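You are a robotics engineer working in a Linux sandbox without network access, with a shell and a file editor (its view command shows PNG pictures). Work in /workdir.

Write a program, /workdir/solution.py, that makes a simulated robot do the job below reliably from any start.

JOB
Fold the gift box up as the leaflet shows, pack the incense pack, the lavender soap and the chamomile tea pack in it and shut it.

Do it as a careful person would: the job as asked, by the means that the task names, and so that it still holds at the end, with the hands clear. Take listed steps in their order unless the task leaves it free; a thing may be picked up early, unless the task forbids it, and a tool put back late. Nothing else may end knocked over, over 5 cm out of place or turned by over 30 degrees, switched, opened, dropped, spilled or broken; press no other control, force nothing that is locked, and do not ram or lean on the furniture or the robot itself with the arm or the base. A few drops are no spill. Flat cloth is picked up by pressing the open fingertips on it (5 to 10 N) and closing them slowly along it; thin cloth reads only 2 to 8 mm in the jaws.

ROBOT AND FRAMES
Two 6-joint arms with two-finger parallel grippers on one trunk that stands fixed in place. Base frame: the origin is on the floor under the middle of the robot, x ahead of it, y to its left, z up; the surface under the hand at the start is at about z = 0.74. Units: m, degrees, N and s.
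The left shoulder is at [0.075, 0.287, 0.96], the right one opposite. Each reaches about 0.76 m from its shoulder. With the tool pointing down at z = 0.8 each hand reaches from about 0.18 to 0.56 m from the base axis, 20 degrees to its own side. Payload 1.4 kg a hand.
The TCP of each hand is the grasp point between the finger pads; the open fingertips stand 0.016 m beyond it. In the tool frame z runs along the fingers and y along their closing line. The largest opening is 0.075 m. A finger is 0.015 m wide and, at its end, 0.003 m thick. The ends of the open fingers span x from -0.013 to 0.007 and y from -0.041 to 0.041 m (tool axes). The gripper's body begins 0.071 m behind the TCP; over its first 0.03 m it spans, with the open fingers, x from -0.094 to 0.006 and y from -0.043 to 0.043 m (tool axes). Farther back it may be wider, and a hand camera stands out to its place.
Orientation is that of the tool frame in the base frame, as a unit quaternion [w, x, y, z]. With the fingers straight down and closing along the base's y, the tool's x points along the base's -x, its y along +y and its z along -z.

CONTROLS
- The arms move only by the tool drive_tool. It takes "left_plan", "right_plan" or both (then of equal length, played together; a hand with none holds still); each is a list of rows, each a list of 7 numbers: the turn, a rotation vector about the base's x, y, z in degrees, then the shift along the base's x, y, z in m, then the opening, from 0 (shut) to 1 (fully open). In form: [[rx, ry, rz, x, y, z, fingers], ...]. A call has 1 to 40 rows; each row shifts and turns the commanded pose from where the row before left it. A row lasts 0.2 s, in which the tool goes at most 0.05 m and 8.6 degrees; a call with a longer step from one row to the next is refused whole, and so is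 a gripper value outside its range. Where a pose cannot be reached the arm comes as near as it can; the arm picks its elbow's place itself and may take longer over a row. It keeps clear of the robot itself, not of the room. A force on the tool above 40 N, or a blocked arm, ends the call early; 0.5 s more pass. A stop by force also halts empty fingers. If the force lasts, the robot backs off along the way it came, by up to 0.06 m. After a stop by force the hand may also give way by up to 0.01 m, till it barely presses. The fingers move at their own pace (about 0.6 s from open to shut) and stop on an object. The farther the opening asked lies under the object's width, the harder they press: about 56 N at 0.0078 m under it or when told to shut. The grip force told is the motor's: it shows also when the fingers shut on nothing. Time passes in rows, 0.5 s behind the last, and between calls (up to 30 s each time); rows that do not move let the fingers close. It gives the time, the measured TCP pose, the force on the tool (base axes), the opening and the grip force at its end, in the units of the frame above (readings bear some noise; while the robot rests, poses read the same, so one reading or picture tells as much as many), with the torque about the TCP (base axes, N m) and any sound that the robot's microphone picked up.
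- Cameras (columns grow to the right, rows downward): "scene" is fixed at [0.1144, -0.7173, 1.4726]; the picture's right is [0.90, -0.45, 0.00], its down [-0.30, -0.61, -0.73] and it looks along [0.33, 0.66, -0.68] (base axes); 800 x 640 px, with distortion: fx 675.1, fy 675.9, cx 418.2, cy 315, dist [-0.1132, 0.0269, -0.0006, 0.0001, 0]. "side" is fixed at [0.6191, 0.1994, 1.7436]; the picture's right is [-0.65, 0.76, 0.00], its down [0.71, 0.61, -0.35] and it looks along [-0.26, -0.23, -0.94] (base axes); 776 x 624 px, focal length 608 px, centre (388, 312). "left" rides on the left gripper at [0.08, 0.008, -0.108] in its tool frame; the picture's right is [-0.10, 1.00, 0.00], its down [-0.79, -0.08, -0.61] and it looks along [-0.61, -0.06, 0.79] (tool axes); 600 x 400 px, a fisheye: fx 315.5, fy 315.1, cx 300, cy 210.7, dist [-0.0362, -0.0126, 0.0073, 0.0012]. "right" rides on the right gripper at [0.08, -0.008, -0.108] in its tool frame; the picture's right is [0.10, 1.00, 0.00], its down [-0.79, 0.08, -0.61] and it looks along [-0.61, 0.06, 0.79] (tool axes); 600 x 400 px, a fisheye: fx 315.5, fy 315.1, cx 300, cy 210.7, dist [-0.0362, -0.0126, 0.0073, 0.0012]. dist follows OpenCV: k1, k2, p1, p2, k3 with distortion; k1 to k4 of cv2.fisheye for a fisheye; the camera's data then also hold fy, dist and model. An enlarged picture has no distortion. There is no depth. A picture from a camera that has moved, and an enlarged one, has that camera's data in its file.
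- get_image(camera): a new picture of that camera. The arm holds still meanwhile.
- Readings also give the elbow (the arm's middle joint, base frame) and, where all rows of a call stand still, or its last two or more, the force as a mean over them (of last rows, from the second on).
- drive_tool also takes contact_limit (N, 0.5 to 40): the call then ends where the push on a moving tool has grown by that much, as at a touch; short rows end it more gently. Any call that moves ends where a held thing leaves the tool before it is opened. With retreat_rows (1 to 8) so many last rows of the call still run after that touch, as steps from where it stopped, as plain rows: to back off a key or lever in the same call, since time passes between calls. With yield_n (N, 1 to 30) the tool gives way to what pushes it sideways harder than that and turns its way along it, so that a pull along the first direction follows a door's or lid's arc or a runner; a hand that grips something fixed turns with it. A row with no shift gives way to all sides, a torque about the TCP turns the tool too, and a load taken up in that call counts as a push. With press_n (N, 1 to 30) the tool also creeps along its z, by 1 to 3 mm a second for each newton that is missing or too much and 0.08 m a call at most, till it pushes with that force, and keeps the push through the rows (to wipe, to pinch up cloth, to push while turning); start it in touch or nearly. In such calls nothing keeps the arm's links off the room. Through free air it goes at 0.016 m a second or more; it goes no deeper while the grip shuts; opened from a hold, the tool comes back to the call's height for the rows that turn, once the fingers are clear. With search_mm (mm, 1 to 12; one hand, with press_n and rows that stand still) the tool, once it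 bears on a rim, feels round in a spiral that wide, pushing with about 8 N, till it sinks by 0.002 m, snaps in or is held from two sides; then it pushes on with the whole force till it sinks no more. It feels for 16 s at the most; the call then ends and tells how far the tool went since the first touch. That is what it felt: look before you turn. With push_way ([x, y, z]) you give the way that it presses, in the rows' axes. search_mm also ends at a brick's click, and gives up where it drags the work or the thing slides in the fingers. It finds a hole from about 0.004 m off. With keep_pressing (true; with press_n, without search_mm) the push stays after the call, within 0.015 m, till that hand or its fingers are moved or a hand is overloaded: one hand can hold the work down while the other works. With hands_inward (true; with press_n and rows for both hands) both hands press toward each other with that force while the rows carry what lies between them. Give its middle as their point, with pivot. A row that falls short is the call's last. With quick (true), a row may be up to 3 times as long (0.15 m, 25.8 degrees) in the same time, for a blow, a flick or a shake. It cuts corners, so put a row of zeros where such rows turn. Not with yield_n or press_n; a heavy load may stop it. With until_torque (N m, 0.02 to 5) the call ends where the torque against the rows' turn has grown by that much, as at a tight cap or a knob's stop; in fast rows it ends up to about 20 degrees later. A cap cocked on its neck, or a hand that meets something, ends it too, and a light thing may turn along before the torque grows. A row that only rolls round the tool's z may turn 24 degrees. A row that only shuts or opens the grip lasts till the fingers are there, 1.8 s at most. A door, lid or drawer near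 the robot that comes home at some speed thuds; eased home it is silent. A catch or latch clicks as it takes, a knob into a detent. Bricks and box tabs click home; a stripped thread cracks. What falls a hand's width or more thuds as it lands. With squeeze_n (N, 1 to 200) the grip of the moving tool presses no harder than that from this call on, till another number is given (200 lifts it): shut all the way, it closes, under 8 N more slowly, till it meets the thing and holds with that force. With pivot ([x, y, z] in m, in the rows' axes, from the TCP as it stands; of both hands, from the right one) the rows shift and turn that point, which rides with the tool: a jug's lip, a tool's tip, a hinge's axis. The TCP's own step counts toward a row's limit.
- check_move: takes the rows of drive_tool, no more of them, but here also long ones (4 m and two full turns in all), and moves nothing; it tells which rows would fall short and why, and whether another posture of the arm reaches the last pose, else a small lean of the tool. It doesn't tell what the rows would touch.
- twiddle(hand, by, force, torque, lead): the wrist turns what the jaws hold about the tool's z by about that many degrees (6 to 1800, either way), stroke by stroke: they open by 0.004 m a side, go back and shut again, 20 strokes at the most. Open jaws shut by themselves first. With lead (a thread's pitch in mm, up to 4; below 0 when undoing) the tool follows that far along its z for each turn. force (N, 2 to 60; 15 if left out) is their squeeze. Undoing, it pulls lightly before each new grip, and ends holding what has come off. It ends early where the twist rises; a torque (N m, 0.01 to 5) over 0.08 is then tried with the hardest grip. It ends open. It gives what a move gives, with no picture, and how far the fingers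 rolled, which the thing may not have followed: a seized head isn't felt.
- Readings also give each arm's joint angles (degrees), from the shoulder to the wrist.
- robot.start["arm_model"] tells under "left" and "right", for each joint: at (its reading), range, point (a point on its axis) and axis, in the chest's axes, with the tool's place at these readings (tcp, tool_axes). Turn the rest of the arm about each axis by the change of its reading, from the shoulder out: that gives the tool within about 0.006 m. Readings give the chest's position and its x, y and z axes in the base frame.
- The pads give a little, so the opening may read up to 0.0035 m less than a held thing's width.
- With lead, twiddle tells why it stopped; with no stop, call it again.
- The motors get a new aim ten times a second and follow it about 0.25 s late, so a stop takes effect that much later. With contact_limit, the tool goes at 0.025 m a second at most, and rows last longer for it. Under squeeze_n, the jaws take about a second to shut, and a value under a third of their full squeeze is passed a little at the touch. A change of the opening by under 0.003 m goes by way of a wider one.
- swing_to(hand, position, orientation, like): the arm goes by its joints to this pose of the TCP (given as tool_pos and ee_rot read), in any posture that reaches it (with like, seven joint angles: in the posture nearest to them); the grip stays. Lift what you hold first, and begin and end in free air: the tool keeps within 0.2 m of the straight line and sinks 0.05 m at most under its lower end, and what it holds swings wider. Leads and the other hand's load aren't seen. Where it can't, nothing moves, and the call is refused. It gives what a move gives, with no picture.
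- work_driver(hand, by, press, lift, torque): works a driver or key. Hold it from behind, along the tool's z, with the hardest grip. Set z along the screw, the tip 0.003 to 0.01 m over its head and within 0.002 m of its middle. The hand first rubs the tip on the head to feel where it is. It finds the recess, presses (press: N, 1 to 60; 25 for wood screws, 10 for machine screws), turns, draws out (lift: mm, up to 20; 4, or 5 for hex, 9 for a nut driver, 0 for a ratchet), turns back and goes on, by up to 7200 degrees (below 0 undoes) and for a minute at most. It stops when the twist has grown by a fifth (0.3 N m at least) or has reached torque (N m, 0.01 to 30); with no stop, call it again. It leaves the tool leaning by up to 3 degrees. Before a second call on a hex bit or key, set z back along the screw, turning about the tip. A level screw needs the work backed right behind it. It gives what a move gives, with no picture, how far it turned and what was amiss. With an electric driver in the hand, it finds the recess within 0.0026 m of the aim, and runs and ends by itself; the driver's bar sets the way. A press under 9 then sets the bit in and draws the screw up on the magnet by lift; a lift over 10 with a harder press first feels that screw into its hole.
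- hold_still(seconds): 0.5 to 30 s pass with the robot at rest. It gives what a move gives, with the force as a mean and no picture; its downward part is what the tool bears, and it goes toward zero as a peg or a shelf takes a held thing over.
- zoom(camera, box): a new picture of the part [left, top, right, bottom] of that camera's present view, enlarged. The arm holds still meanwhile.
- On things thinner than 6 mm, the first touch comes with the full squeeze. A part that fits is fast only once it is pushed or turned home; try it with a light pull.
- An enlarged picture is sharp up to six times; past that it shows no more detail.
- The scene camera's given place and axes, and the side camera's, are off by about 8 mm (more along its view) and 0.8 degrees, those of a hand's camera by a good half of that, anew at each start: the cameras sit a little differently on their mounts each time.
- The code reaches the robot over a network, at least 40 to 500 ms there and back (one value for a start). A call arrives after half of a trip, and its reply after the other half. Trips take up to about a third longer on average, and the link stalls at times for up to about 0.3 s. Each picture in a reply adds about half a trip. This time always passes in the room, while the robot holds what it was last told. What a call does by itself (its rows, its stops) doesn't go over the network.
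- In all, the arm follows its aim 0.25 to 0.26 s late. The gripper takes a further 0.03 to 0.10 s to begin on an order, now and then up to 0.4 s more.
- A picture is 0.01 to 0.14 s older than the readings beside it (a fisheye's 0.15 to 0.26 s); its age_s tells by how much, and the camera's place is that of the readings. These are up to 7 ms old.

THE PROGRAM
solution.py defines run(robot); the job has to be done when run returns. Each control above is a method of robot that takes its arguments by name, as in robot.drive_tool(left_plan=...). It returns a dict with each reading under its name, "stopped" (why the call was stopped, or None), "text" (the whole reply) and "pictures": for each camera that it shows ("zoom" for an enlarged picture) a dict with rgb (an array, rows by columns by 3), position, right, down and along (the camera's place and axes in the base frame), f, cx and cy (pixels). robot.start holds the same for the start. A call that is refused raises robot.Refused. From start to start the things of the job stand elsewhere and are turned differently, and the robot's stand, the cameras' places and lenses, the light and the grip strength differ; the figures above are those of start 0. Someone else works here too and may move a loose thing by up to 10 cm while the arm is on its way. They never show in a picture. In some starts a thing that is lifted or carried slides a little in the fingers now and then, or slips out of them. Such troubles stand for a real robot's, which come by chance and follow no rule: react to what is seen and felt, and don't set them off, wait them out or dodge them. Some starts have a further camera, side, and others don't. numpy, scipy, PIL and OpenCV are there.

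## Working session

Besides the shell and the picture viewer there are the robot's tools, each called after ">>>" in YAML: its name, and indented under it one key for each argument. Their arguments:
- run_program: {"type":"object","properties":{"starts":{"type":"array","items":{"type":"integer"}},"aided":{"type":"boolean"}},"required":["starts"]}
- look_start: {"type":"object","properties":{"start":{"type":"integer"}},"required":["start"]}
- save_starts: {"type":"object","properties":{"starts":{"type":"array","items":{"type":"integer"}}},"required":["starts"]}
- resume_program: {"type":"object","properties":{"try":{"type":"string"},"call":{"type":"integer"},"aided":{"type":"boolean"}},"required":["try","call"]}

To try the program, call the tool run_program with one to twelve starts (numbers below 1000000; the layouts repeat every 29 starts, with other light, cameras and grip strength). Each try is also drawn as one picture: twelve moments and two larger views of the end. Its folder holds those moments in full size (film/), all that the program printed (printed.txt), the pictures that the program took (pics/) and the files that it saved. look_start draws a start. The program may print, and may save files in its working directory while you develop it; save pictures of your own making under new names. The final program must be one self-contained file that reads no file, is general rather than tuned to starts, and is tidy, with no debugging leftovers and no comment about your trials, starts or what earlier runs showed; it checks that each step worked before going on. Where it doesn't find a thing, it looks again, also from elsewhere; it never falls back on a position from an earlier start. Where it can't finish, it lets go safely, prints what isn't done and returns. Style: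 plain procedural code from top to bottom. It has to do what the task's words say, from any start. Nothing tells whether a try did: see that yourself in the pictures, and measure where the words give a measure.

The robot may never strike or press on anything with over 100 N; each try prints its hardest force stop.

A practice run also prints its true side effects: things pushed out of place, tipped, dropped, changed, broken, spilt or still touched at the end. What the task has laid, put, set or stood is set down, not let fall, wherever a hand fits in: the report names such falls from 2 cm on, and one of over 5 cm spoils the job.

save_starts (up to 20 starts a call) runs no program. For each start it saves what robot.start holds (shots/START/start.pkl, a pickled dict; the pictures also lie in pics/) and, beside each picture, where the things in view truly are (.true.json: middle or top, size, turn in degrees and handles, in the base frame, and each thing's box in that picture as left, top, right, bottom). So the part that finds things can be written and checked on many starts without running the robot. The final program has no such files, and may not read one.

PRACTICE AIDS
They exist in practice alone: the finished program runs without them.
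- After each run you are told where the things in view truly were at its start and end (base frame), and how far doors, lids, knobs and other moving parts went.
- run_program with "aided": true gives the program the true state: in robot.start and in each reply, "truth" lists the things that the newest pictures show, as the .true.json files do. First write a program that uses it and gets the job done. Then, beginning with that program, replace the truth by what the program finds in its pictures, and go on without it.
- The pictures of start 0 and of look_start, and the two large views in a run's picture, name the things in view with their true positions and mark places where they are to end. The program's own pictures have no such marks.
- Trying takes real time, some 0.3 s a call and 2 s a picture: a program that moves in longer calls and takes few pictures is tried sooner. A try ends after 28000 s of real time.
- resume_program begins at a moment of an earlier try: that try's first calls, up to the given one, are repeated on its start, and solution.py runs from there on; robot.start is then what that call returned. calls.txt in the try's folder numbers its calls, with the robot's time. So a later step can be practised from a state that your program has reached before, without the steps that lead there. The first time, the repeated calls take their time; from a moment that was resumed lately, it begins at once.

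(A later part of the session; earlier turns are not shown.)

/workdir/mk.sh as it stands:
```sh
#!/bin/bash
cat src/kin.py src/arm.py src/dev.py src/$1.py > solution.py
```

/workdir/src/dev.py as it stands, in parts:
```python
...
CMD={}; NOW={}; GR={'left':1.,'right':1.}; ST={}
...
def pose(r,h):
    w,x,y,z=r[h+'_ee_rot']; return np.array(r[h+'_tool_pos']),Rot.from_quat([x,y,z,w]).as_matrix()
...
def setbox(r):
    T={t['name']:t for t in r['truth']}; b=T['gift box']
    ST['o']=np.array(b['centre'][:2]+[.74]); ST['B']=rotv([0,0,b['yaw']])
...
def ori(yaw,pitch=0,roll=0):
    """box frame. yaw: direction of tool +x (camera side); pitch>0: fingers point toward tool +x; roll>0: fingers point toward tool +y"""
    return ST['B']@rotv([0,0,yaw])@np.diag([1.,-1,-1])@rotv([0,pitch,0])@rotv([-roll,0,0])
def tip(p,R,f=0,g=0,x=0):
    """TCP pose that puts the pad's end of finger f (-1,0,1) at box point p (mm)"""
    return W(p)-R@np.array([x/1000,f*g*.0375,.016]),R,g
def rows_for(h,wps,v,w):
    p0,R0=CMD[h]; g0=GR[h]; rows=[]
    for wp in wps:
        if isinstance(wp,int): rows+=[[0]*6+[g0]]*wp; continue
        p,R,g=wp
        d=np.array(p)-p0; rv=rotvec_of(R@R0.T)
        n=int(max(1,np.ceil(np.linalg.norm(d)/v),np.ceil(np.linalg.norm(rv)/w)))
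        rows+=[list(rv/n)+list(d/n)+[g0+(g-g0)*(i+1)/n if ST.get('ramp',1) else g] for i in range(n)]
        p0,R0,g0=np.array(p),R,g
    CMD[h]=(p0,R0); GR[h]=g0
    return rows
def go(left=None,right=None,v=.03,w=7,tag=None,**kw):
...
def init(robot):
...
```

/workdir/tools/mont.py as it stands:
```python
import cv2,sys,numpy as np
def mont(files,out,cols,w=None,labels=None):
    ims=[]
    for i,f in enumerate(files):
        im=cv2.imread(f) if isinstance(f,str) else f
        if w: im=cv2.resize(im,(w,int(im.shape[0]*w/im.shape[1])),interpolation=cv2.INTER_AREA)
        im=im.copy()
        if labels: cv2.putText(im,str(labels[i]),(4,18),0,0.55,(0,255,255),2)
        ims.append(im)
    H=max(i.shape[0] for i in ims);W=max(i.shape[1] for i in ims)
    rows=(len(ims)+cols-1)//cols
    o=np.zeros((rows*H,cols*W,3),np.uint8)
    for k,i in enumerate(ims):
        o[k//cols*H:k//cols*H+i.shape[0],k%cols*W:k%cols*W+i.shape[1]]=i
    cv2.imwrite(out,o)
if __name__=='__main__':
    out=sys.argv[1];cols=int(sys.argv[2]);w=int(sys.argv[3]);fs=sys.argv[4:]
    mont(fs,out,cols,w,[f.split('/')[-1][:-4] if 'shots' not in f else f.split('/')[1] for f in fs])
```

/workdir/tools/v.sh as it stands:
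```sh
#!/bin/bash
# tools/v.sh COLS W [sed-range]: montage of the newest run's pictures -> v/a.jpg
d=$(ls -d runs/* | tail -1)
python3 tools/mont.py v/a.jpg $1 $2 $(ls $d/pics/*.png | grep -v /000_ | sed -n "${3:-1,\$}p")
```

>>> run_program:
  starts: [5]
  aided: true

```text
start 5: the program ran to its end; ended at 57 s after 25 calls; force stops 0; side effects: none; picture: runs/020_start5/film.png
truly, at the start (base frame, m): gift box middle [0.361, -0.039, 0.741], turned 6.0 degrees; incense pack middle [0.547, -0.284, 0.75], turned -116.0 degrees; gift box inside top [0.361, -0.037, 0.743], turned 6.0 degrees; lavender soap middle [0.608, 0.24, 0.75], turned -173.0 degrees; chamomile tea pack middle [0.499, 0.307, 0.75], turned -33.0 degrees; gift box wall top middle [0.374, -0.172, 0.741], turned to -0.0 degrees (shut 90.0, open 0.0); gift box front wall middle [0.371, -0.144, 0.741], turned to -0.0 degrees (shut 90.0, open 0.0); gift box inner wall middle [0.377, -0.198, 0.741], turned to 0.0 degrees (shut 90.0, open 0.0); gift box left front ear middle [0.257, -0.157, 0.741], turned to -0.0 degrees (shut 90.0, open 0.0); gift box right front ear middle [0.487, -0.135, 0.741], turned to -0.0 degrees (shut 90.0, open 0.0); gift box left side middle [0.246, -0.051, 0.741], turned to 0.0 degrees (shut 90.0, open 0.0); gift box right side middle [0.476, -0.028, 0.741], turned to 0.0 degrees (shut 90.0, open 0.0); gift box back wall middle [0.35, 0.066, 0.741], turned to -0.0 degrees (shut 90.0, open 0.0); gift box left back ear middle [0.236, 0.054, 0.741], turned to 0.0 degrees (shut 90.0, open 0.0); gift box right back ear middle [0.465, 0.077, 0.741], turned to 0.0 degrees (shut 90.0, open 0.0); gift box lid flap middle [0.331, 0.262, 0.741], turned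 to 0.0 degrees (shut 90.0, open 0.0)
truly, at the end (base frame, m): gift box middle [0.388, -0.036, 0.741], turned 8.0 degrees; incense pack middle [0.547, -0.284, 0.75], turned -116.0 degrees; gift box inside top [0.388, -0.034, 0.743], turned 8.0 degrees; lavender soap middle [0.608, 0.24, 0.75], turned -173.0 degrees; chamomile tea pack middle [0.499, 0.307, 0.75], turned -33.0 degrees; gift box right side middle [0.503, -0.02, 0.742], turned to 0.8 degrees (shut 90.0, open 0.0); gift box right front ear middle [0.517, -0.127, 0.742], turned to -0.0 degrees (shut 90.0, open 0.0); gift box right back ear middle [0.489, 0.084, 0.742], turned to 0.2 degrees (shut 90.0, open 0.0); gift box front wall middle [0.403, -0.141, 0.742], turned to 0.0 degrees (shut 90.0, open 0.0); gift box wall top middle [0.407, -0.168, 0.742], turned to -0.0 degrees (shut 90.0, open 0.0); gift box back wall middle [0.374, 0.069, 0.742], turned to 0.0 degrees (shut 90.0, open 0.0); gift box inner wall middle [0.41, -0.195, 0.742], turned to -0.0 degrees (shut 90.0, open 0.0); leaflet middle [0.711, -0.078, 0.873], turned -90.0 degrees; gift box left side middle [0.274, -0.052, 0.742], turned to 0.0 degrees (shut 90.0, open 0.0); gift box right lid wing middle [0.465, 0.186, 0.742], turned to 0.1 degrees (shut 90.0, open 0.0); gift box left front ear middle [0.289, -0.158, 0.742], turned to 0.0 degrees (shut 90.0, open 0.0)
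truly, parts that move: gift box wall top turns from 90 (shut) to 0 (open) degrees: -0 at the start, -0 to -0 on the way, -0 at the end; gift box front wall turns from 90 (shut) to 0 (open) degrees: -0 at the start, -0 to 0.1 on the way, 0 at the end; gift box inner wall turns from 90 (shut) to 0 (open) degrees: 0 at the start, 0 to 0 on the way, -0 at the end; gift box left front ear turns from 90 (shut) to 0 (open) degrees: -0 at the start, -0 to -0 on the way, 0 at the end; gift box right front ear turns from 90 (shut) to 0 (open) degrees: -0 at the start, -0 to -0 on the way, -0 at the end; gift box left side turns from 90 (shut) to 0 (open) degrees: 0 at the start, 0 to 0 on the way, 0 at the end; gift box right side turns from 90 (shut) to 0 (open) degrees: 0 at the start, 0 to 1 on the way, 0.8 at the end; gift box back wall turns from 90 (shut) to 0 (open) degrees: -0 at the start, -0 to 0.2 on the way, 0 at the end
    r e[-3.7 -0.5 31.5] a1 F[ 2.6  3.7 10.6] T[-9.1 28.1  2. ] w31.4 g1 z[5.0, 7.7] | box [0.368, -0.038, 0.741] y6.0 t0 RS1 
rot12    r e[ 4.9  0.  29.4] a2 F[-8.8 -4.9 12.1] T[ 9.  -0.9  5. ] w0.0 g1 z[4.8, 4.8] | box [0.375, -0.038, 0.741] y7.0 t0 RS1 
rot19    r e[18.5  1.4 32.6] a5 F[-1.2  0.6 12. ] T[ 8.1 10.2  4. ] w0.0 g0 z[5.1, 5.1] | box [0.375, -0.038, 0.741] y7.0 t0 RS1 
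rot26    r e[18.3  1.4 32.4] a6 F[-2.1 -0.1 10.5] T[ 9.5  4.  -3. ] w0.0 g0 z[5.2, 5.2] | box [0.376, -0.038, 0.741] y7.0 t0 RS1 
open     r e[7.9 1.6 7.5] a2 F[-1.3 -1.8  2.7] T[ 2.5 -5.3 -2. ] w75.1 g0 z[6.4, 42.1] | box [0.373, -0.037, 0.741] y7.0 t0 RS1 
up       r e[-1.   0.5  0.8] a0 F[-9.5 -4.9 -1.2] T[ 1.4 -6.2 -1. ] w75.2 g0 z[60.7, 60.9] | box [0.373, -0.037, 0.741] y7.0 t0 RS1 
-- slow
down     r e[ 0.7  1.3 34.4] a1 F[-2.2 -0.6 10. ] T[  6. -33.   3.] w74.7 g0 z[6.0, 3.4] | box [0.373, -0.037, 0.741] y7.0 t0 RS1 
close    r e[ 2.   1.8 33.9] a1 F[6.4 5.5 9.4] T[-11.9  42.8  -1. ] w69.0 g1 z[5.3, 3.6] | box [0.374, -0.037, 0.741] y7.0 t0 RS1 
rot5     r e[ 3.6  1.5 33.8] a1 F[ 4.3  4.4 10.2] T[-3.1 48.7 -9. ] w66.0 g0 z[5.2, 12.2] | box [0.375, -0.037, 0.741] y7.0 t0 RS1 
rot12    r e[ 5.7  2.2 33.5] a2 F[-0.9  1.2 12.6] T[ 4.5 52.8 -3. ] w63.3 g0 z[4.7, 19.6] | box [0.377, -0.037, 0.741] y7.0 t0 RS1 
rot19    r e[ 7.8  3.1 34.1] a3 F[ 0.5  1.9 12.2] T[-3.6 52.8  3. ] w59.5 g0 z[5.2, 27.0] | box [0.38, -0.037, 0.741] y7.0 t0 RS1 
rot26    r e[ 9.6  3.7 33.8] a3 F[-4.1  0.5 14.1] T[ 7.2 50.5  2. ] w55.6 g0 z[5.0, 32.1] | box [0.381, -0.037, 0.741] y8.0 t0 RS1 
open     r e[9.6 3.3 8. ] a3 F[1.3 0.  0.6] T[-1.8 -6.8 -2. ] w74.5 g0 z[6.8, 42.8] | box [0.382, -0.037, 0.741] y8.0 t0 RS1 
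up       r e[-0.5 -0.6  0.7] a0 F[ 9.2  5.3 -0.5] T[-3.8  1.5 -6. ] w74.6 g0 z[60.5, 60.9] | box [0.382, -0.037, 0.742] y7.0 t0 RS1 
-- one
down     r e[ 0.7  1.6 33.9] a1 F[-1.1  0.5  9.9] T[  0.1 -24.2   4. ] w74.3 g0 z[5.3, 3.1] | box [0.382, -0.037, 0.742] y7.0 t0 RS1 
close    r e[ 1.4  1.8 33.8] a1 F[-0.2  1.5  9.6] T[-1.3 22.3  1. ] w69.5 g2 z[5.2, 3.4] | box [0.383, -0.037, 0.741] y8.0 t0 RS1 
rot26    r e[ 8.7  4.3 34.2] a3 F[-3.5  0.8 13.4] T[ 5.2 50.7  2. ] w58.0 g0 z[5.2, 33.5] | box [0.388, -0.036, 0.741] y8.0 t0 RS1 
open     r e[7.7 3.3 7.7] a2 F[ 0.1 -0.1  1. ] T[ 0.  -8.1  5. ] w74.8 g0 z[6.7, 42.1] | box [0.388, -0.036, 0.741] y8.0 t0 RS1 
up       r e[-0.4  0.4  0.5] a0 F[-8.2 -4.3  0.1] T[-0.4 -3.  -2. ] w74.9 g0 z[60.4, 60.6] | box [0.388, -0.036, 0.741] y8.0 t0 RS1
```

```bash
cd /workdir && head -8 runs/020_start5/printed.txt; cat > src/e4.py <<'EOF'
def run(robot):
    init(robot)
    go(left=[tip([-100,350,200],ori(180),g=1)],right=[tip([50,-120,100],ori(220),g=1)])
    roll=2.5; R=ori(270,0,roll); xi=66
    go(right=[tip([xi,-20,30],R,1,1),tip([xi,-20,14],R,1,1),1],squeeze_n=200)
    r=go(right=[tip([xi,-20,-28],R,1,1),2],v=.008,tag='down')
    robot.zoom(camera='right',box=[200,140,260,200])
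    for w in(71.5,68,64.5,61):
        r=go(right=[tip([xi,-20,-28],R,1,w/75)],v=.0005,tag=f'close{w}')
        u=int(288-w*.9); robot.zoom(camera='right',box=[u-30,140,u+30,200])
EOF
./mk.sh e4
```

```text
-- squeeze
down     r e[ 0.5 -0.8 33.6] a1 F[-4.8 -1.1 10.3] T[  9.5 -34.2  -2. ] w74.9 g0 z[4.9, 2.9] | box [0.361, -0.039, 0.741] y6.0 t0  
sq       r e[ 3.3  0.2 33.7] a2 F[ 1.6  1.8 11.3] T[-8.3 45.1 -7. ] w64.8 g4 z[4.7, 3.3] | box [0.362, -0.039, 0.741] y6.0 t0  
rot5     r e[-3.7 -0.5 31.5] a1 F[ 2.6  3.7 10.6] T[-9.1 28.1  2. ] w31.4 g1 z[5.0, 7.7] | box [0.368, -0.038, 0.741] y6.0 t0 RS1 
rot12    r e[ 4.9  0.  29.4] a2 F[-8.8 -4.9 12.1] T[ 9.  -0.9  5. ] w0.0 g1 z[4.8, 4.8] | box [0.375, -0.038, 0.741] y7.0 t0 RS1 
rot19    r e[18.5  1.4 32.6] a5 F[-1.2  0.6 12. ] T[ 8.1 10.2  4. ] w0.0 g0 z[5.1, 5.1] | box [0.375, -0.038, 0.741] y7.0 t0 RS1 
rot26    r e[18.3  1.4 32.4] a6 F[-2.1 -0.1 10.5] T[ 9.5  4.  -3. ] w0.0 g0 z[5.2, 5.2] | box [0.376, -0.038, 0.741] y7.0 t0 RS1 
open     r e[7.9 1.6 7.5] a2 F[-1.3 -1.8  2.7] T[ 2.5 -5.3 -2. ] w75.1 g0 z[6.4, 42.1] | box [0.373, -0.037, 0.741] y7.0 t0 RS1 
```

>>> run_program:
  starts: [5]
  aided: true

```text
start 5: the program ran to its end; ended at 19 s after 12 calls; force stops 0; side effects: gift box is still touched; gift box right side is still touched; picture: runs/021_start5/film.png
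truly, at the start (base frame, m): gift box middle [0.361, -0.039, 0.741], turned 6.0 degrees; incense pack middle [0.547, -0.284, 0.75], turned -116.0 degrees; gift box inside top [0.361, -0.037, 0.743], turned 6.0 degrees; lavender soap middle [0.608, 0.24, 0.75], turned -173.0 degrees; chamomile tea pack middle [0.499, 0.307, 0.75], turned -33.0 degrees; gift box wall top middle [0.374, -0.172, 0.741], turned to -0.0 degrees (shut 90.0, open 0.0); gift box front wall middle [0.371, -0.144, 0.741], turned to -0.0 degrees (shut 90.0, open 0.0); gift box inner wall middle [0.377, -0.198, 0.741], turned to 0.0 degrees (shut 90.0, open 0.0); gift box left front ear middle [0.257, -0.157, 0.741], turned to -0.0 degrees (shut 90.0, open 0.0); gift box right front ear middle [0.487, -0.135, 0.741], turned to -0.0 degrees (shut 90.0, open 0.0); gift box left side middle [0.246, -0.051, 0.741], turned to 0.0 degrees (shut 90.0, open 0.0); gift box right side middle [0.476, -0.028, 0.741], turned to 0.0 degrees (shut 90.0, open 0.0); gift box back wall middle [0.35, 0.066, 0.741], turned to -0.0 degrees (shut 90.0, open 0.0); gift box left back ear middle [0.236, 0.054, 0.741], turned to 0.0 degrees (shut 90.0, open 0.0); gift box right back ear middle [0.465, 0.077, 0.741], turned to 0.0 degrees (shut 90.0, open 0.0); gift box lid flap middle [0.331, 0.262, 0.741], turned to 0.0 degrees (shut 90.0, open 0.0)
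truly, at the end (base frame, m): gift box middle [0.362, -0.039, 0.741], turned 6.0 degrees; incense pack middle [0.547, -0.284, 0.75], turned -116.0 degrees; gift box inside top [0.362, -0.037, 0.743], turned 6.0 degrees; lavender soap middle [0.608, 0.24, 0.75], turned -173.0 degrees; chamomile tea pack middle [0.499, 0.307, 0.75], turned -33.0 degrees; gift box right side middle [0.477, -0.027, 0.742], turned to 0.7 degrees (shut 90.0, open 0.0); gift box right front ear middle [0.489, -0.134, 0.742], turned to 0.1 degrees (shut 90.0, open 0.0); gift box right back ear middle [0.466, 0.078, 0.742], turned to 0.0 degrees (shut 90.0, open 0.0); gift box front wall middle [0.374, -0.144, 0.742], turned to 0.0 degrees (shut 90.0, open 0.0); gift box wall top middle [0.376, -0.171, 0.742], turned to -0.0 degrees (shut 90.0, open 0.0); gift box back wall middle [0.351, 0.066, 0.741], turned to 0.0 degrees (shut 90.0, open 0.0); gift box inner wall middle [0.379, -0.198, 0.742], turned to -0.0 degrees (shut 90.0, open 0.0); gift box left side middle [0.247, -0.051, 0.742], turned to 0.1 degrees (shut 90.0, open 0.0); gift box right lid wing middle [0.445, 0.18, 0.742], turned to 0.1 degrees (shut 90.0, open 0.0); leaflet middle [0.711, -0.078, 0.873], turned -90.0 degrees; gift box left front ear middle [0.259, -0.158, 0.742], turned to 0.1 degrees (shut 90.0, open 0.0)
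truly, parts that move: gift box wall top turns from 90 (shut) to 0 (open) degrees: -0 at the start, -0 to -0 on the way, -0 at the end; gift box front wall turns from 90 (shut) to 0 (open) degrees: -0 at the start, -0 to -0 on the way, 0 at the end; gift box inner wall turns from 90 (shut) to 0 (open) degrees: 0 at the start, 0 to 0 on the way, -0 at the end; gift box left front ear turns from 90 (shut) to 0 (open) degrees: -0 at the start, -0 to 0.1 on the way, 0.1 at the end; gift box right front ear turns from 90 (shut) to 0 (open) degrees: -0 at the start, -0 to 0.1 on the way, 0.1 at the end; gift box left side turns from 90 (shut) to 0 (open) degrees: 0 at the start, 0 to 0.1 on the way, 0.1 at the end; gift box right side turns from 90 (shut) to 0 (open) degrees: 0 at the start, 0 to 0.7 on the way, 0.7 at the end; gift box back wall turns from 90 (shut) to 0 (open) degrees: -0 at the start, -0 to -0 on the way, 0 at the end
down     r e[ 0.6 -1.  33.7] a1 F[-4.8 -1.  10.5] T[ 11.9 -39.5  -3. ] w74.8 g0 z[5.0, 3.0] | box [0.361, -0.039, 0.741] y6.0 t0  
close71.5 r e[ 2.9 -0.6 33.5] a2 F[-3.9 -1.2 10.7] T[-2.8 -7.7 -3. ] w71.9 g0 z[4.7, 3.1] | box [0.362, -0.039, 0.741] y6.0 t0  
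close68  r e[ 4.6  0.3 33.6] a2 F[ 2.   0.9 12. ] T[-9.9 49.3 -9. ] w69.2 g4 z[4.7, 3.5] | box [0.362, -0.039, 0.741] y6.0 t0  
close64.5 r e[ 7.6  1.  33.7] a2 F[-1.1 -0.9 10.8] T[-5.3 35.7 -9. ] w65.7 g5 z[4.6, 4.0] | box [0.362, -0.039, 0.741] y6.0 t0  
close61  r e[10.5  1.9 34. ] a2 F[-0.7 -0.5  9.6] T[ -3.6  32.6 -11. ] w62.2 g6 z[4.7, 4.7] | box [0.362, -0.039, 0.741] y6.0 t0 RS1
```

```bash
cd /workdir && tools/v.sh 3 500
```

```text
(no output)
```

View /workdir/v/a.jpg

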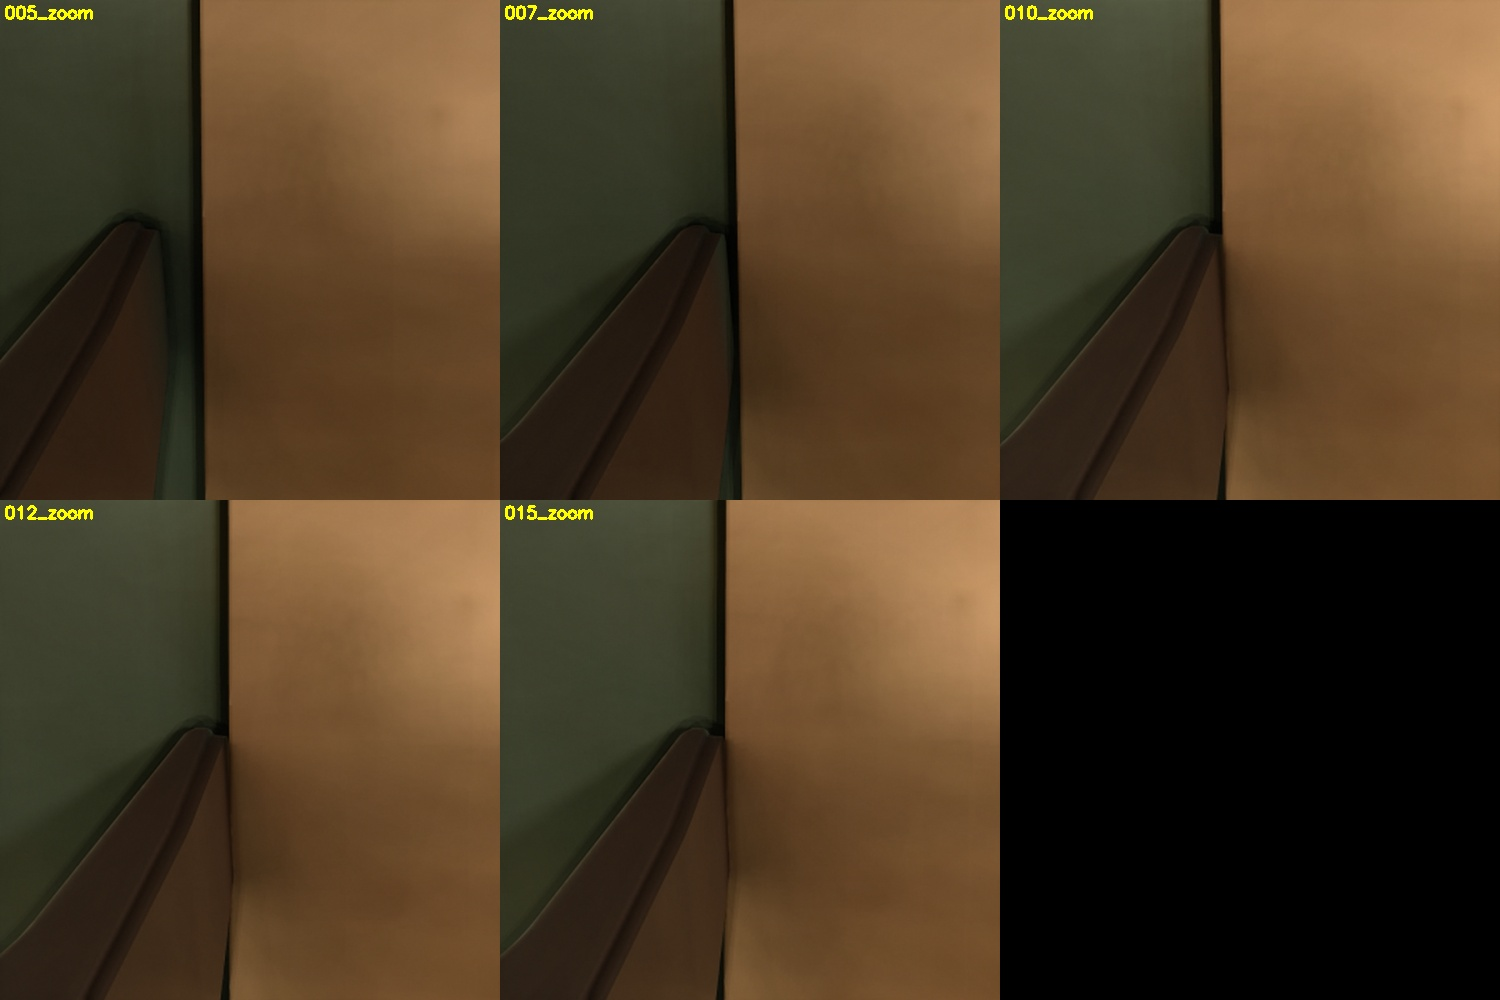

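```bash
cd /workdir && cat > src/e4.py <<'EOF'
def trial(roll,rolls,press):
    robot=ST['robot']; setbox(ST['r']); print('--',roll,press)
    R=ori(270,0,roll); xi=66
    go(right=[tip([xi,-20,30],R,1,1),tip([xi,-20,14],R,1,1),tip([xi,-20,0],R,1,1)])
    wps=[8,tip([xi+4,-20,0],R,1,68/75),1]+[tip([xi+4+a*.1,-20,0],ori(270,0,-a),1,w/75) for a,w in rolls]
    r=go(right=wps,v=.001,w=2.5,press_n=press,push_way=[0,0,-1],keep_pressing=True,tag='lift')
    robot.zoom(camera='right',box=[150,80,450,260])
    CMD['right']=pose(r,'right'); R=CMD['right'][1]
    go(right=[tip([xi+3,-20,3],R,1,1),3],tag='open')
    go(right=[tip([xi+3,-20,60],R,1,1),tip([xi+3,-20,60],ori(270),1,1)],tag='up')
def run(robot):
    init(robot)
    go(left=[tip([-100,350,200],ori(180),g=1)],right=[tip([50,-120,100],ori(220),g=1)])
    trial(4,[(10,62)],25)
    trial(4,[(10,62),(22,56)],25)
EOF
python3 - <<'EOF'
s=open('/workdir/src/dev.py').read()
s=s.replace("n=int(max(1,np.ceil(np.linalg.norm(d)/v),np.ceil(np.linalg.norm(rv)/w)))","n=int(max(1,np.ceil(np.linalg.norm(d)/v-1e-6),np.ceil(np.linalg.norm(rv)/w-1e-6)))")
open('/workdir/src/dev.py','w').write(s)
EOF
sed -i 's/v=.001,w=2.5/v=.003,w=2.5/; s/wps=\[8,tip(\[xi+4,-20,0\],R,1,68\/75),1\]/wps=[8]+[tip([xi+k,-20,0],R,1,(75-1.75*k)\/75) for k in(1,2,3,4)]+[1]/' src/e4.py; ./mk.sh e4; python3 tools/dry.py 5
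```

```text
dry ok
```

>>> run_program:
  starts: [5]
  aided: true

```text
start 5: the program ran to its end; ended at 25 s after 11 calls; force stops 2, the hardest at 40 N; side effects: none; picture: runs/022_start5/film.png
truly, at the start (base frame, m): gift box middle [0.361, -0.039, 0.741], turned 6.0 degrees; incense pack middle [0.547, -0.284, 0.75], turned -116.0 degrees; gift box inside top [0.361, -0.037, 0.743], turned 6.0 degrees; lavender soap middle [0.608, 0.24, 0.75], turned -173.0 degrees; chamomile tea pack middle [0.499, 0.307, 0.75], turned -33.0 degrees; gift box wall top middle [0.374, -0.172, 0.741], turned to -0.0 degrees (shut 90.0, open 0.0); gift box front wall middle [0.371, -0.144, 0.741], turned to -0.0 degrees (shut 90.0, open 0.0); gift box inner wall middle [0.377, -0.198, 0.741], turned to 0.0 degrees (shut 90.0, open 0.0); gift box left front ear middle [0.257, -0.157, 0.741], turned to -0.0 degrees (shut 90.0, open 0.0); gift box right front ear middle [0.487, -0.135, 0.741], turned to -0.0 degrees (shut 90.0, open 0.0); gift box left side middle [0.246, -0.051, 0.741], turned to 0.0 degrees (shut 90.0, open 0.0); gift box right side middle [0.476, -0.028, 0.741], turned to 0.0 degrees (shut 90.0, open 0.0); gift box back wall middle [0.35, 0.066, 0.741], turned to -0.0 degrees (shut 90.0, open 0.0); gift box left back ear middle [0.236, 0.054, 0.741], turned to 0.0 degrees (shut 90.0, open 0.0); gift box right back ear middle [0.465, 0.077, 0.741], turned to 0.0 degrees (shut 90.0, open 0.0); gift box lid flap middle [0.331, 0.262, 0.741], turned to 0.0 degrees (shut 90.0, open 0.0)
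truly, at the end (base frame, m): gift box middle [0.372, -0.035, 0.741], turned 6.0 degrees; incense pack middle [0.547, -0.284, 0.75], turned -116.0 degrees; gift box inside top [0.372, -0.034, 0.743], turned 6.0 degrees; lavender soap middle [0.608, 0.24, 0.75], turned -173.0 degrees; chamomile tea pack middle [0.499, 0.307, 0.75], turned -33.0 degrees; gift box right side middle [0.487, -0.023, 0.742], turned to 0.3 degrees (shut 90.0, open 0.0); gift box right front ear middle [0.499, -0.13, 0.742], turned to 0.1 degrees (shut 90.0, open 0.0); gift box right back ear middle [0.476, 0.082, 0.742], turned to 0.3 degrees (shut 90.0, open 0.0); gift box front wall middle [0.384, -0.14, 0.742], turned to 0.1 degrees (shut 90.0, open 0.0); gift box wall top middle [0.387, -0.168, 0.742], turned to -0.0 degrees (shut 90.0, open 0.0); gift box back wall middle [0.361, 0.07, 0.742], turned to 0.0 degrees (shut 90.0, open 0.0); gift box inner wall middle [0.389, -0.194, 0.742], turned to -0.0 degrees (shut 90.0, open 0.0); gift box left side middle [0.257, -0.048, 0.742], turned to 0.2 degrees (shut 90.0, open 0.0); leaflet middle [0.711, -0.078, 0.873], turned -90.0 degrees; gift box right lid wing middle [0.454, 0.184, 0.742], turned to 0.0 degrees (shut 90.0, open 0.0); gift box left front ear middle [0.269, -0.155, 0.742], turned to 0.1 degrees (shut 90.0, open 0.0)
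truly, parts that move: gift box wall top turns from 90 (shut) to 0 (open) degrees: -0 at the start, -0 to -0 on the way, -0 at the end; gift box front wall turns from 90 (shut) to 0 (open) degrees: -0 at the start, -0 to 0.1 on the way, 0.1 at the end; gift box inner wall turns from 90 (shut) to 0 (open) degrees: 0 at the start, 0 to 0 on the way, -0 at the end; gift box left front ear turns from 90 (shut) to 0 (open) degrees: -0 at the start, -0 to 0.1 on the way, 0.1 at the end; gift box right front ear turns from 90 (shut) to 0 (open) degrees: -0 at the start, -0 to 0.1 on the way, 0.1 at the end; gift box left side turns from 90 (shut) to 0 (open) degrees: 0 at the start, 0 to 0.2 on the way, 0.2 at the end; gift box right side turns from 90 (shut) to 0 (open) degrees: 0 at the start, 0 to 0.3 on the way, 0.3 at the end; gift box back wall turns from 90 (shut) to 0 (open) degrees: -0 at the start, -0 to -0 on the way, 0 at the end
-- 4 25
STOPPED stopped in row 19 (right hand): the force on the tool passed its limit at 40 N (the readings are from after the stop); the commanded pose is now the measured one []
lift     r e[0. 0. 0.] a0 F[1.3 1.4 0.9] T[-5.3  6.6 -2. ] w62.5 g0 z[8.8, 16.5] | box [0.362, -0.039, 0.741] y6.0 t0  
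  >> stops so far: 1, the hardest at 40 N
open     r e[2.8 1.6 3.4] a1 F[-2.7 -1.2  3.1] T[2.7 6.8 3. ] w74.9 g0 z[5.9, 16.2] | box [0.361, -0.039, 0.741] y6.0 t0  
  >> stops so far: 1, the hardest at 40 N
up       r e[ 4.   3.8 -3.3] a1 F[-6.9 -3.3 -0.6] T[-1.8 -7.9  0. ] w74.9 g0 z[56.4, 57.0] | box [0.361, -0.039, 0.741] y6.0 t0  
-- 4 25
  >> stops so far: 1, the hardest at 40 N
STOPPED stopped in row 24 (right hand): the force on the tool passed its limit at 40 N (the readings are from after the stop); the commanded pose is now the measured one []
lift     r e[0. 0. 0.] a0 F[-3.9 -2.9  3.9] T[-5.   9.6  3. ] w55.6 g0 z[7.4, 31.1] | box [0.372, -0.036, 0.741] y6.0 t0  
  >> stops so far: 2, the hardest at 40 N
open     r e[10.8  7.   4.9] a3 F[1.  0.3 2.5] T[-5.5  4.6  1. ] w74.5 g0 z[6.9, 41.3] | box [0.372, -0.035, 0.741] y6.0 t0  
  >> stops so far: 2, the hardest at 40 N
up       r e[ 2.9  5.7 -3. ] a2 F[-4.6 -2.   0.3] T[ 1.1  0.9 -2. ] w74.6 g0 z[56.6, 57.4] | box [0.372, -0.035, 0.741] y6.0 t0
```

```bash
cd /workdir && sed -i "s/\['now'\]:.0f}\" for k,v/['now']:.1f}\" for k,v/" src/dev.py && cat > src/e4.py <<'EOF'
def run(robot):
    init(robot)
    go(left=[tip([-100,350,200],ori(180),g=1)],right=[tip([50,-120,100],ori(220),g=1)])
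    roll=2.5; R=ori(270,0,roll); xi=66
    go(right=[tip([xi,-20,30],R,1,1),tip([xi,-20,14],R,1,1),1],squeeze_n=200)
    r=go(right=[tip([xi,-20,-28],R,1,1),2],v=.008,tag='down')
    for w in(71.5,68):
        r=go(right=[tip([xi+(75-w)*.8,-20,-28],R,1,w/75)],v=.001,tag=f'close{w}')
    for i,a in enumerate((1.5,.5,-.5,-1.5,-2.5,-3.5,-4.5,-6)):
        w=68-.5*(i+1)
        r=go(right=[tip([xi+(75-w)*.8,-20,-28],ori(270,0,a),1,w/75)],v=.001,tag=f'roll{a}')
        u=int(288-w*.9); robot.zoom(camera='right',box=[u-30,140,u+30,200])
EOF
./mk.sh e4
```

```text
(no output)
```

>>> run_program:
  starts: [5]
  aided: true

```text
start 5: the program ran to its end; ended at 24 s after 21 calls; force stops 0; side effects: gift box is still touched; picture: runs/023_start5/film.png
truly, at the start (base frame, m): gift box middle [0.361, -0.039, 0.741], turned 6.0 degrees; incense pack middle [0.547, -0.284, 0.75], turned -116.0 degrees; gift box inside top [0.361, -0.037, 0.743], turned 6.0 degrees; lavender soap middle [0.608, 0.24, 0.75], turned -173.0 degrees; chamomile tea pack middle [0.499, 0.307, 0.75], turned -33.0 degrees; gift box wall top middle [0.374, -0.172, 0.741], turned to -0.0 degrees (shut 90.0, open 0.0); gift box front wall middle [0.371, -0.144, 0.741], turned to -0.0 degrees (shut 90.0, open 0.0); gift box inner wall middle [0.377, -0.198, 0.741], turned to 0.0 degrees (shut 90.0, open 0.0); gift box left front ear middle [0.257, -0.157, 0.741], turned to -0.0 degrees (shut 90.0, open 0.0); gift box right front ear middle [0.487, -0.135, 0.741], turned to -0.0 degrees (shut 90.0, open 0.0); gift box left side middle [0.246, -0.051, 0.741], turned to 0.0 degrees (shut 90.0, open 0.0); gift box right side middle [0.476, -0.028, 0.741], turned to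 0.0 degrees (shut 90.0, open 0.0); gift box back wall middle [0.35, 0.066, 0.741], turned to -0.0 degrees (shut 90.0, open 0.0); gift box left back ear middle [0.236, 0.054, 0.741], turned to 0.0 degrees (shut 90.0, open 0.0); gift box right back ear middle [0.465, 0.077, 0.741], turned to 0.0 degrees (shut 90.0, open 0.0); gift box lid flap middle [0.331, 0.262, 0.741], turned to 0.0 degrees (shut 90.0, open 0.0)
truly, at the end (base frame, m): gift box middle [0.365, -0.039, 0.741], turned 6.0 degrees; incense pack middle [0.547, -0.284, 0.75], turned -116.0 degrees; gift box inside top [0.364, -0.037, 0.743], turned 6.0 degrees; lavender soap middle [0.608, 0.24, 0.75], turned -173.0 degrees; chamomile tea pack middle [0.499, 0.307, 0.75], turned -33.0 degrees; gift box right side middle [0.48, -0.027, 0.742], turned to 0.1 degrees (shut 90.0, open 0.0); gift box right front ear middle [0.491, -0.134, 0.742], turned to 0.0 degrees (shut 90.0, open 0.0); gift box right back ear middle [0.468, 0.078, 0.742], turned to 0.0 degrees (shut 90.0, open 0.0); gift box front wall middle [0.376, -0.144, 0.741], turned to 0.0 degrees (shut 90.0, open 0.0); gift box wall top middle [0.379, -0.172, 0.742], turned to -0.0 degrees (shut 90.0, open 0.0); gift box back wall middle [0.353, 0.066, 0.741], turned to 0.0 degrees (shut 90.0, open 0.0); gift box inner wall middle [0.382, -0.198, 0.742], turned to -0.0 degrees (shut 90.0, open 0.0); gift box left side middle [0.25, -0.051, 0.742], turned to 0.0 degrees (shut 90.0, open 0.0); gift box right lid wing middle [0.447, 0.18, 0.742], turned to 0.0 degrees (shut 90.0, open 0.0); gift box left front ear middle [0.261, -0.158, 0.742], turned to -0.0 degrees (shut 90.0, open 0.0); leaflet middle [0.711, -0.078, 0.873], turned -90.0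 degrees
truly, parts that move: gift box wall top turns from 90 (shut) to 0 (open) degrees: -0 at the start, -0 to -0 on the way, -0 at the end; gift box front wall turns from 90 (shut) to 0 (open) degrees: -0 at the start, -0 to -0 on the way, 0 at the end; gift box inner wall turns from 90 (shut) to 0 (open) degrees: 0 at the start, 0 to 0 on the way, -0 at the end; gift box left front ear turns from 90 (shut) to 0 (open) degrees: -0 at the start, -0 to -0 on the way, -0 at the end; gift box right front ear turns from 90 (shut) to 0 (open) degrees: -0 at the start, -0 to -0 on the way, 0 at the end; gift box left side turns from 90 (shut) to 0 (open) degrees: 0 at the start, 0 to 0 on the way, 0 at the end; gift box right side turns from 90 (shut) to 0 (open) degrees: 0 at the start, 0 to 0.3 on the way, 0.1 at the end; gift box back wall turns from 90 (shut) to 0 (open) degrees: -0 at the start, -0 to -0 on the way, 0 at the end
down     r e[ 1.  -0.6 33.7] a1 F[-1.9  0.7 10.6] T[  8.4 -35.1  -2. ] w74.9 g0 z[5.0, 3.0] | box [0.361, -0.039, 0.741] y6.0 t0  
close71.5 r e[ 1.2 -0.1 33.6] a2 F[-4.3 -1.4 10.9] T[  0.7 -12.1  -1. ] w71.4 g0 z[4.9, 3.1] | box [0.362, -0.039, 0.741] y6.0 t0  
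close68  r e[ 1.2  0.3 33.4] a2 F[-0.7  1.   9.9] T[-8.5 15.  -8. ] w67.7 g1 z[4.8, 3.0] | box [0.363, -0.039, 0.741] y6.0 t0  
roll1.5  r e[ 1.1 -0.  33.6] a1 F[ 3.6  3.1 10.3] T[-4.7 41.7 -8. ] w67.7 g1 z[5.0, 4.4] | box [0.363, -0.039, 0.741] y6.0 t0  
roll0.5  r e[ 1.1 -0.  33. ] a1 F[ 1.6  1.1 10.8] T[-3.6 42.6 -5. ] w67.7 g1 z[4.8, 4.6] | box [0.363, -0.039, 0.741] y6.0 t0  
roll-0.5 r e[ 0.5  0.3 33.1] a1 F[ 0.5  1.1 11.7] T[-1.7 41.4 -7. ] w66.4 g0 z[4.8, 6.0] | box [0.363, -0.039, 0.741] y6.0 t0  
roll-1.5 r e[ 0.5  0.3 32.7] a0 F[-5.1 -3.  12.2] T[ 1.1 39.1 -4. ] w66.4 g1 z[4.7, 6.5] | box [0.363, -0.039, 0.741] y6.0 t0  
roll-2.5 r e[ 0.6  0.1 32.7] a1 F[-0.7  2.  11.3] T[-0.9 48.4 -2. ] w66.0 g1 z[4.6, 7.6] | box [0.364, -0.039, 0.741] y6.0 t0  
roll-3.5 r e[ 0.6  0.5 33.2] a1 F[ 5.5  3.5 11.1] T[-1.5 52.4 -2. ] w66.0 g0 z[5.1, 9.4] | box [0.364, -0.039, 0.741] y6.0 t0  
roll-4.5 r e[ 1.  -0.  32.9] a1 F[-0.8  1.  12.5] T[ 3.8 45.9 -3. ] w64.9 g0 z[4.7, 10.2] | box [0.365, -0.039, 0.741] y6.0 t0  
roll-6   r e[ 1.2  0.2 33.1] a1 F[ 0.1  0.9 12.4] T[-1.1 47.4 -2. ] w65.0 g1 z[4.9, 12.1] | box [0.365, -0.039, 0.741] y6.0 t0
```

```bash
cd /workdir && tools/v.sh 4 380
```

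```text
(no output)
```

View /workdir/v/a.jpg

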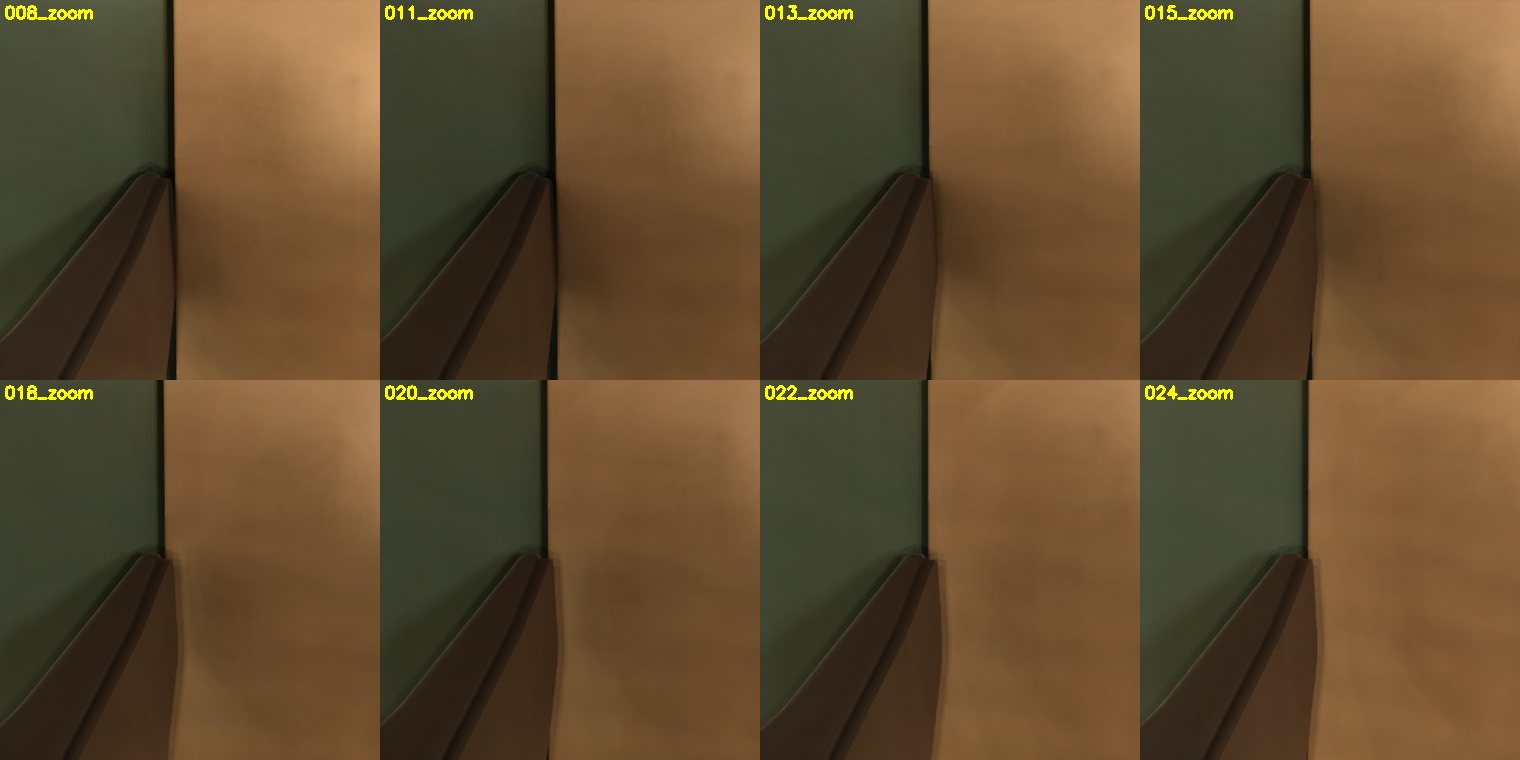

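```bash
cd /workdir && cat > src/e4.py <<'EOF'
def run(robot):
    init(robot)
    go(left=[tip([-100,350,200],ori(180),g=1)],right=[tip([50,-120,100],ori(220),g=1)])
    roll=3.5; R=ori(270,0,roll); xi=64
    go(right=[tip([xi,-20,30],R,1,1),tip([xi,-20,14],R,1,1),1],squeeze_n=200)
    r=go(right=[tip([xi,-20,-28],R,1,1),2],v=.008,tag='down')
    for w in(71.5,68,64.5):
        r=go(right=[tip([xi+(75-w)*.8,-20,-28],R,1,w/75)],v=.001,tag=f'close{w}')
    for i,(a,w) in enumerate(((2,61),(1,61),(0,61),(-1,61),(-2,61),(-4,61),(-6,61),(-9,61))):
        r=go(right=[tip([xi+(75-w)*.8,-20,-28],ori(270,0,a),1,w/75)],v=.001,tag=f'roll{a}')
        u=int(288-w*.9); robot.zoom(camera='right',box=[u-30,140,u+30,200])
EOF
./mk.sh e4
```

```text
(no output)
```

>>> run_program:
  starts: [5]
  aided: true

```text
start 5: the program ran to its end; ended at 26 s after 22 calls; force stops 0; side effects: gift box is still touched; picture: runs/024_start5/film.png
truly, at the start (base frame, m): gift box middle [0.361, -0.039, 0.741], turned 6.0 degrees; incense pack middle [0.547, -0.284, 0.75], turned -116.0 degrees; gift box inside top [0.361, -0.037, 0.743], turned 6.0 degrees; lavender soap middle [0.608, 0.24, 0.75], turned -173.0 degrees; chamomile tea pack middle [0.499, 0.307, 0.75], turned -33.0 degrees; gift box wall top middle [0.374, -0.172, 0.741], turned to -0.0 degrees (shut 90.0, open 0.0); gift box front wall middle [0.371, -0.144, 0.741], turned to -0.0 degrees (shut 90.0, open 0.0); gift box inner wall middle [0.377, -0.198, 0.741], turned to 0.0 degrees (shut 90.0, open 0.0); gift box left front ear middle [0.257, -0.157, 0.741], turned to -0.0 degrees (shut 90.0, open 0.0); gift box right front ear middle [0.487, -0.135, 0.741], turned to -0.0 degrees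 (shut 90.0, open 0.0); gift box left side middle [0.246, -0.051, 0.741], turned to 0.0 degrees (shut 90.0, open 0.0); gift box right side middle [0.476, -0.028, 0.741], turned to 0.0 degrees (shut 90.0, open 0.0); gift box back wall middle [0.35, 0.066, 0.741], turned to -0.0 degrees (shut 90.0, open 0.0); gift box left back ear middle [0.236, 0.054, 0.741], turned to 0.0 degrees (shut 90.0, open 0.0); gift box right back ear middle [0.465, 0.077, 0.741], turned to 0.0 degrees (shut 90.0, open 0.0); gift box lid flap middle [0.331, 0.262, 0.741], turned to 0.0 degrees (shut 90.0, open 0.0)
truly, at the end (base frame, m): gift box middle [0.361, -0.039, 0.741], turned 6.0 degrees; incense pack middle [0.547, -0.284, 0.75], turned -116.0 degrees; gift box inside top [0.36, -0.037, 0.743], turned 6.0 degrees; lavender soap middle [0.608, 0.24, 0.75], turned -173.0 degrees; chamomile tea pack middle [0.499, 0.307, 0.75], turned -33.0 degrees; gift box right side middle [0.476, -0.027, 0.742], turned to 1.2 degrees (shut 90.0, open 0.0); gift box right front ear middle [0.486, -0.134, 0.742], turned to 0.0 degrees (shut 90.0, open 0.0); gift box right back ear middle [0.465, 0.077, 0.742], turned to 0.0 degrees (shut 90.0, open 0.0); gift box front wall middle [0.371, -0.144, 0.742], turned to 0.0 degrees (shut 90.0, open 0.0); gift box wall top middle [0.374, -0.171, 0.742], turned to -0.0 degrees (shut 90.0, open 0.0); gift box back wall middle [0.35, 0.066, 0.741], turned to 0.0 degrees (shut 90.0, open 0.0); gift box inner wall middle [0.376, -0.198, 0.742], turned to -0.0 degrees (shut 90.0, open 0.0); gift box left side middle [0.245, -0.05, 0.742], turned to -0.0 degrees (shut 90.0, open 0.0); gift box right lid wing middle [0.445, 0.18, 0.741], turned to 0.0 degrees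 (shut 90.0, open 0.0); gift box left front ear middle [0.256, -0.157, 0.742], turned to -0.0 degrees (shut 90.0, open 0.0); gift box lid flap middle [0.331, 0.262, 0.742], turned to -0.0 degrees (shut 90.0, open 0.0)
truly, parts that move: gift box wall top turns from 90 (shut) to 0 (open) degrees: -0 at the start, -0 to -0 on the way, -0 at the end; gift box front wall turns from 90 (shut) to 0 (open) degrees: -0 at the start, -0 to -0 on the way, 0 at the end; gift box inner wall turns from 90 (shut) to 0 (open) degrees: 0 at the start, 0 to 0 on the way, -0 at the end; gift box left front ear turns from 90 (shut) to 0 (open) degrees: -0 at the start, -0 to -0 on the way, -0 at the end; gift box right front ear turns from 90 (shut) to 0 (open) degrees: -0 at the start, -0 to -0 on the way, 0 at the end; gift box left side turns from 90 (shut) to 0 (open) degrees: 0 at the start, 0 to 0 on the way, -0 at the end; gift box right side turns from 90 (shut) to 0 (open) degrees: 0 at the start, 0 to 4 on the way, 1.2 at the end; gift box back wall turns from 90 (shut) to 0 (open) degrees: -0 at the start, -0 to -0 on the way, 0 at the end
down     r e[ 0.9  0.1 35.2] a1 F[-1.9  0.7 10.7] T[ 10.3 -36.3  -2. ] w74.8 g0 z[6.7, 3.1] | box [0.361, -0.039, 0.741] y6.0 t0  
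close71.5 r e[ 1.3  0.6 34.9] a2 F[-4.5 -1.2 11. ] T[  3.8 -30.6   1. ] w71.1 g0 z[6.3, 3.2] | box [0.361, -0.039, 0.741] y6.0 t0  
close68  r e[ 1.2  1.2 34.3] a2 F[-4.4 -1.4 10.2] T[ -0.6 -34.1   1. ] w67.9 g0 z[5.5, 2.9] | box [0.361, -0.039, 0.741] y6.0 t0  
close64.5 r e[ 1.5  1.4 34.1] a2 F[-3.9 -0.6  9.7] T[ -2.4 -31.9  -3. ] w64.0 g0 z[5.3, 2.9] | box [0.36, -0.039, 0.741] y6.0 t0  
roll2    r e[ 1.2  1.4 33.3] a1 F[ 1.6  2.  11.2] T[ -8.3  36.1 -10. ] w62.0 g4 z[5.0, 3.4] | box [0.36, -0.039, 0.741] y6.0 t0  
roll1    r e[ 1.3  1.2 33.2] a1 F[ 5.5  5.1 10.1] T[-10.4  44.3 -10. ] w61.6 g3 z[5.0, 4.4] | box [0.36, -0.039, 0.741] y6.0 t0 RS1.7 
roll0    r e[ 1.4  1.7 33.3] a1 F[ 5.5  3.8 11.5] T[-2.7 50.6 -9. ] w61.6 g4 z[5.1, 5.5] | box [0.36, -0.039, 0.741] y6.0 t0 RS2.7 
roll-1   r e[ 1.5  1.1 32.9] a1 F[-4.7 -1.6 11.9] T[ 1.6 44.1 -5. ] w61.6 g3 z[4.7, 6.1] | box [0.36, -0.039, 0.741] y6.0 t0 RS4.0 
roll-2   r e[ 1.2  1.3 33. ] a1 F[ 1.7  2.3 11.4] T[-4.6 42.7 -9. ] w61.5 g1 z[4.9, 7.3] | box [0.36, -0.039, 0.741] y6.0 t0 RS1.2 
roll-4   r e[ 1.2  1.8 32.8] a0 F[-1.9  0.2 11.8] T[ 0.4 42.2 -5. ] w61.5 g1 z[4.6, 9.3] | box [0.36, -0.039, 0.741] y6.0 t0 RS1.2 
roll-6   r e[ 1.2  2.5 33.1] a1 F[ 1.6  2.4 12.5] T[ -5.3  54.9 -10. ] w61.5 g1 z[4.9, 11.7] | box [0.36, -0.039, 0.741] y6.0 t0 RS1.2 
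roll-9   r e[ 1.2  2.3 33.1] a1 F[ 1.9  2.7 12.1] T[-4.4 53.8  4. ] w61.4 g0 z[4.8, 15.0] | box [0.361, -0.039, 0.741] y6.0 t0 RS1.2
```

```bash
cd /workdir && tools/v.sh 4 380
```

```text
(no output)
```

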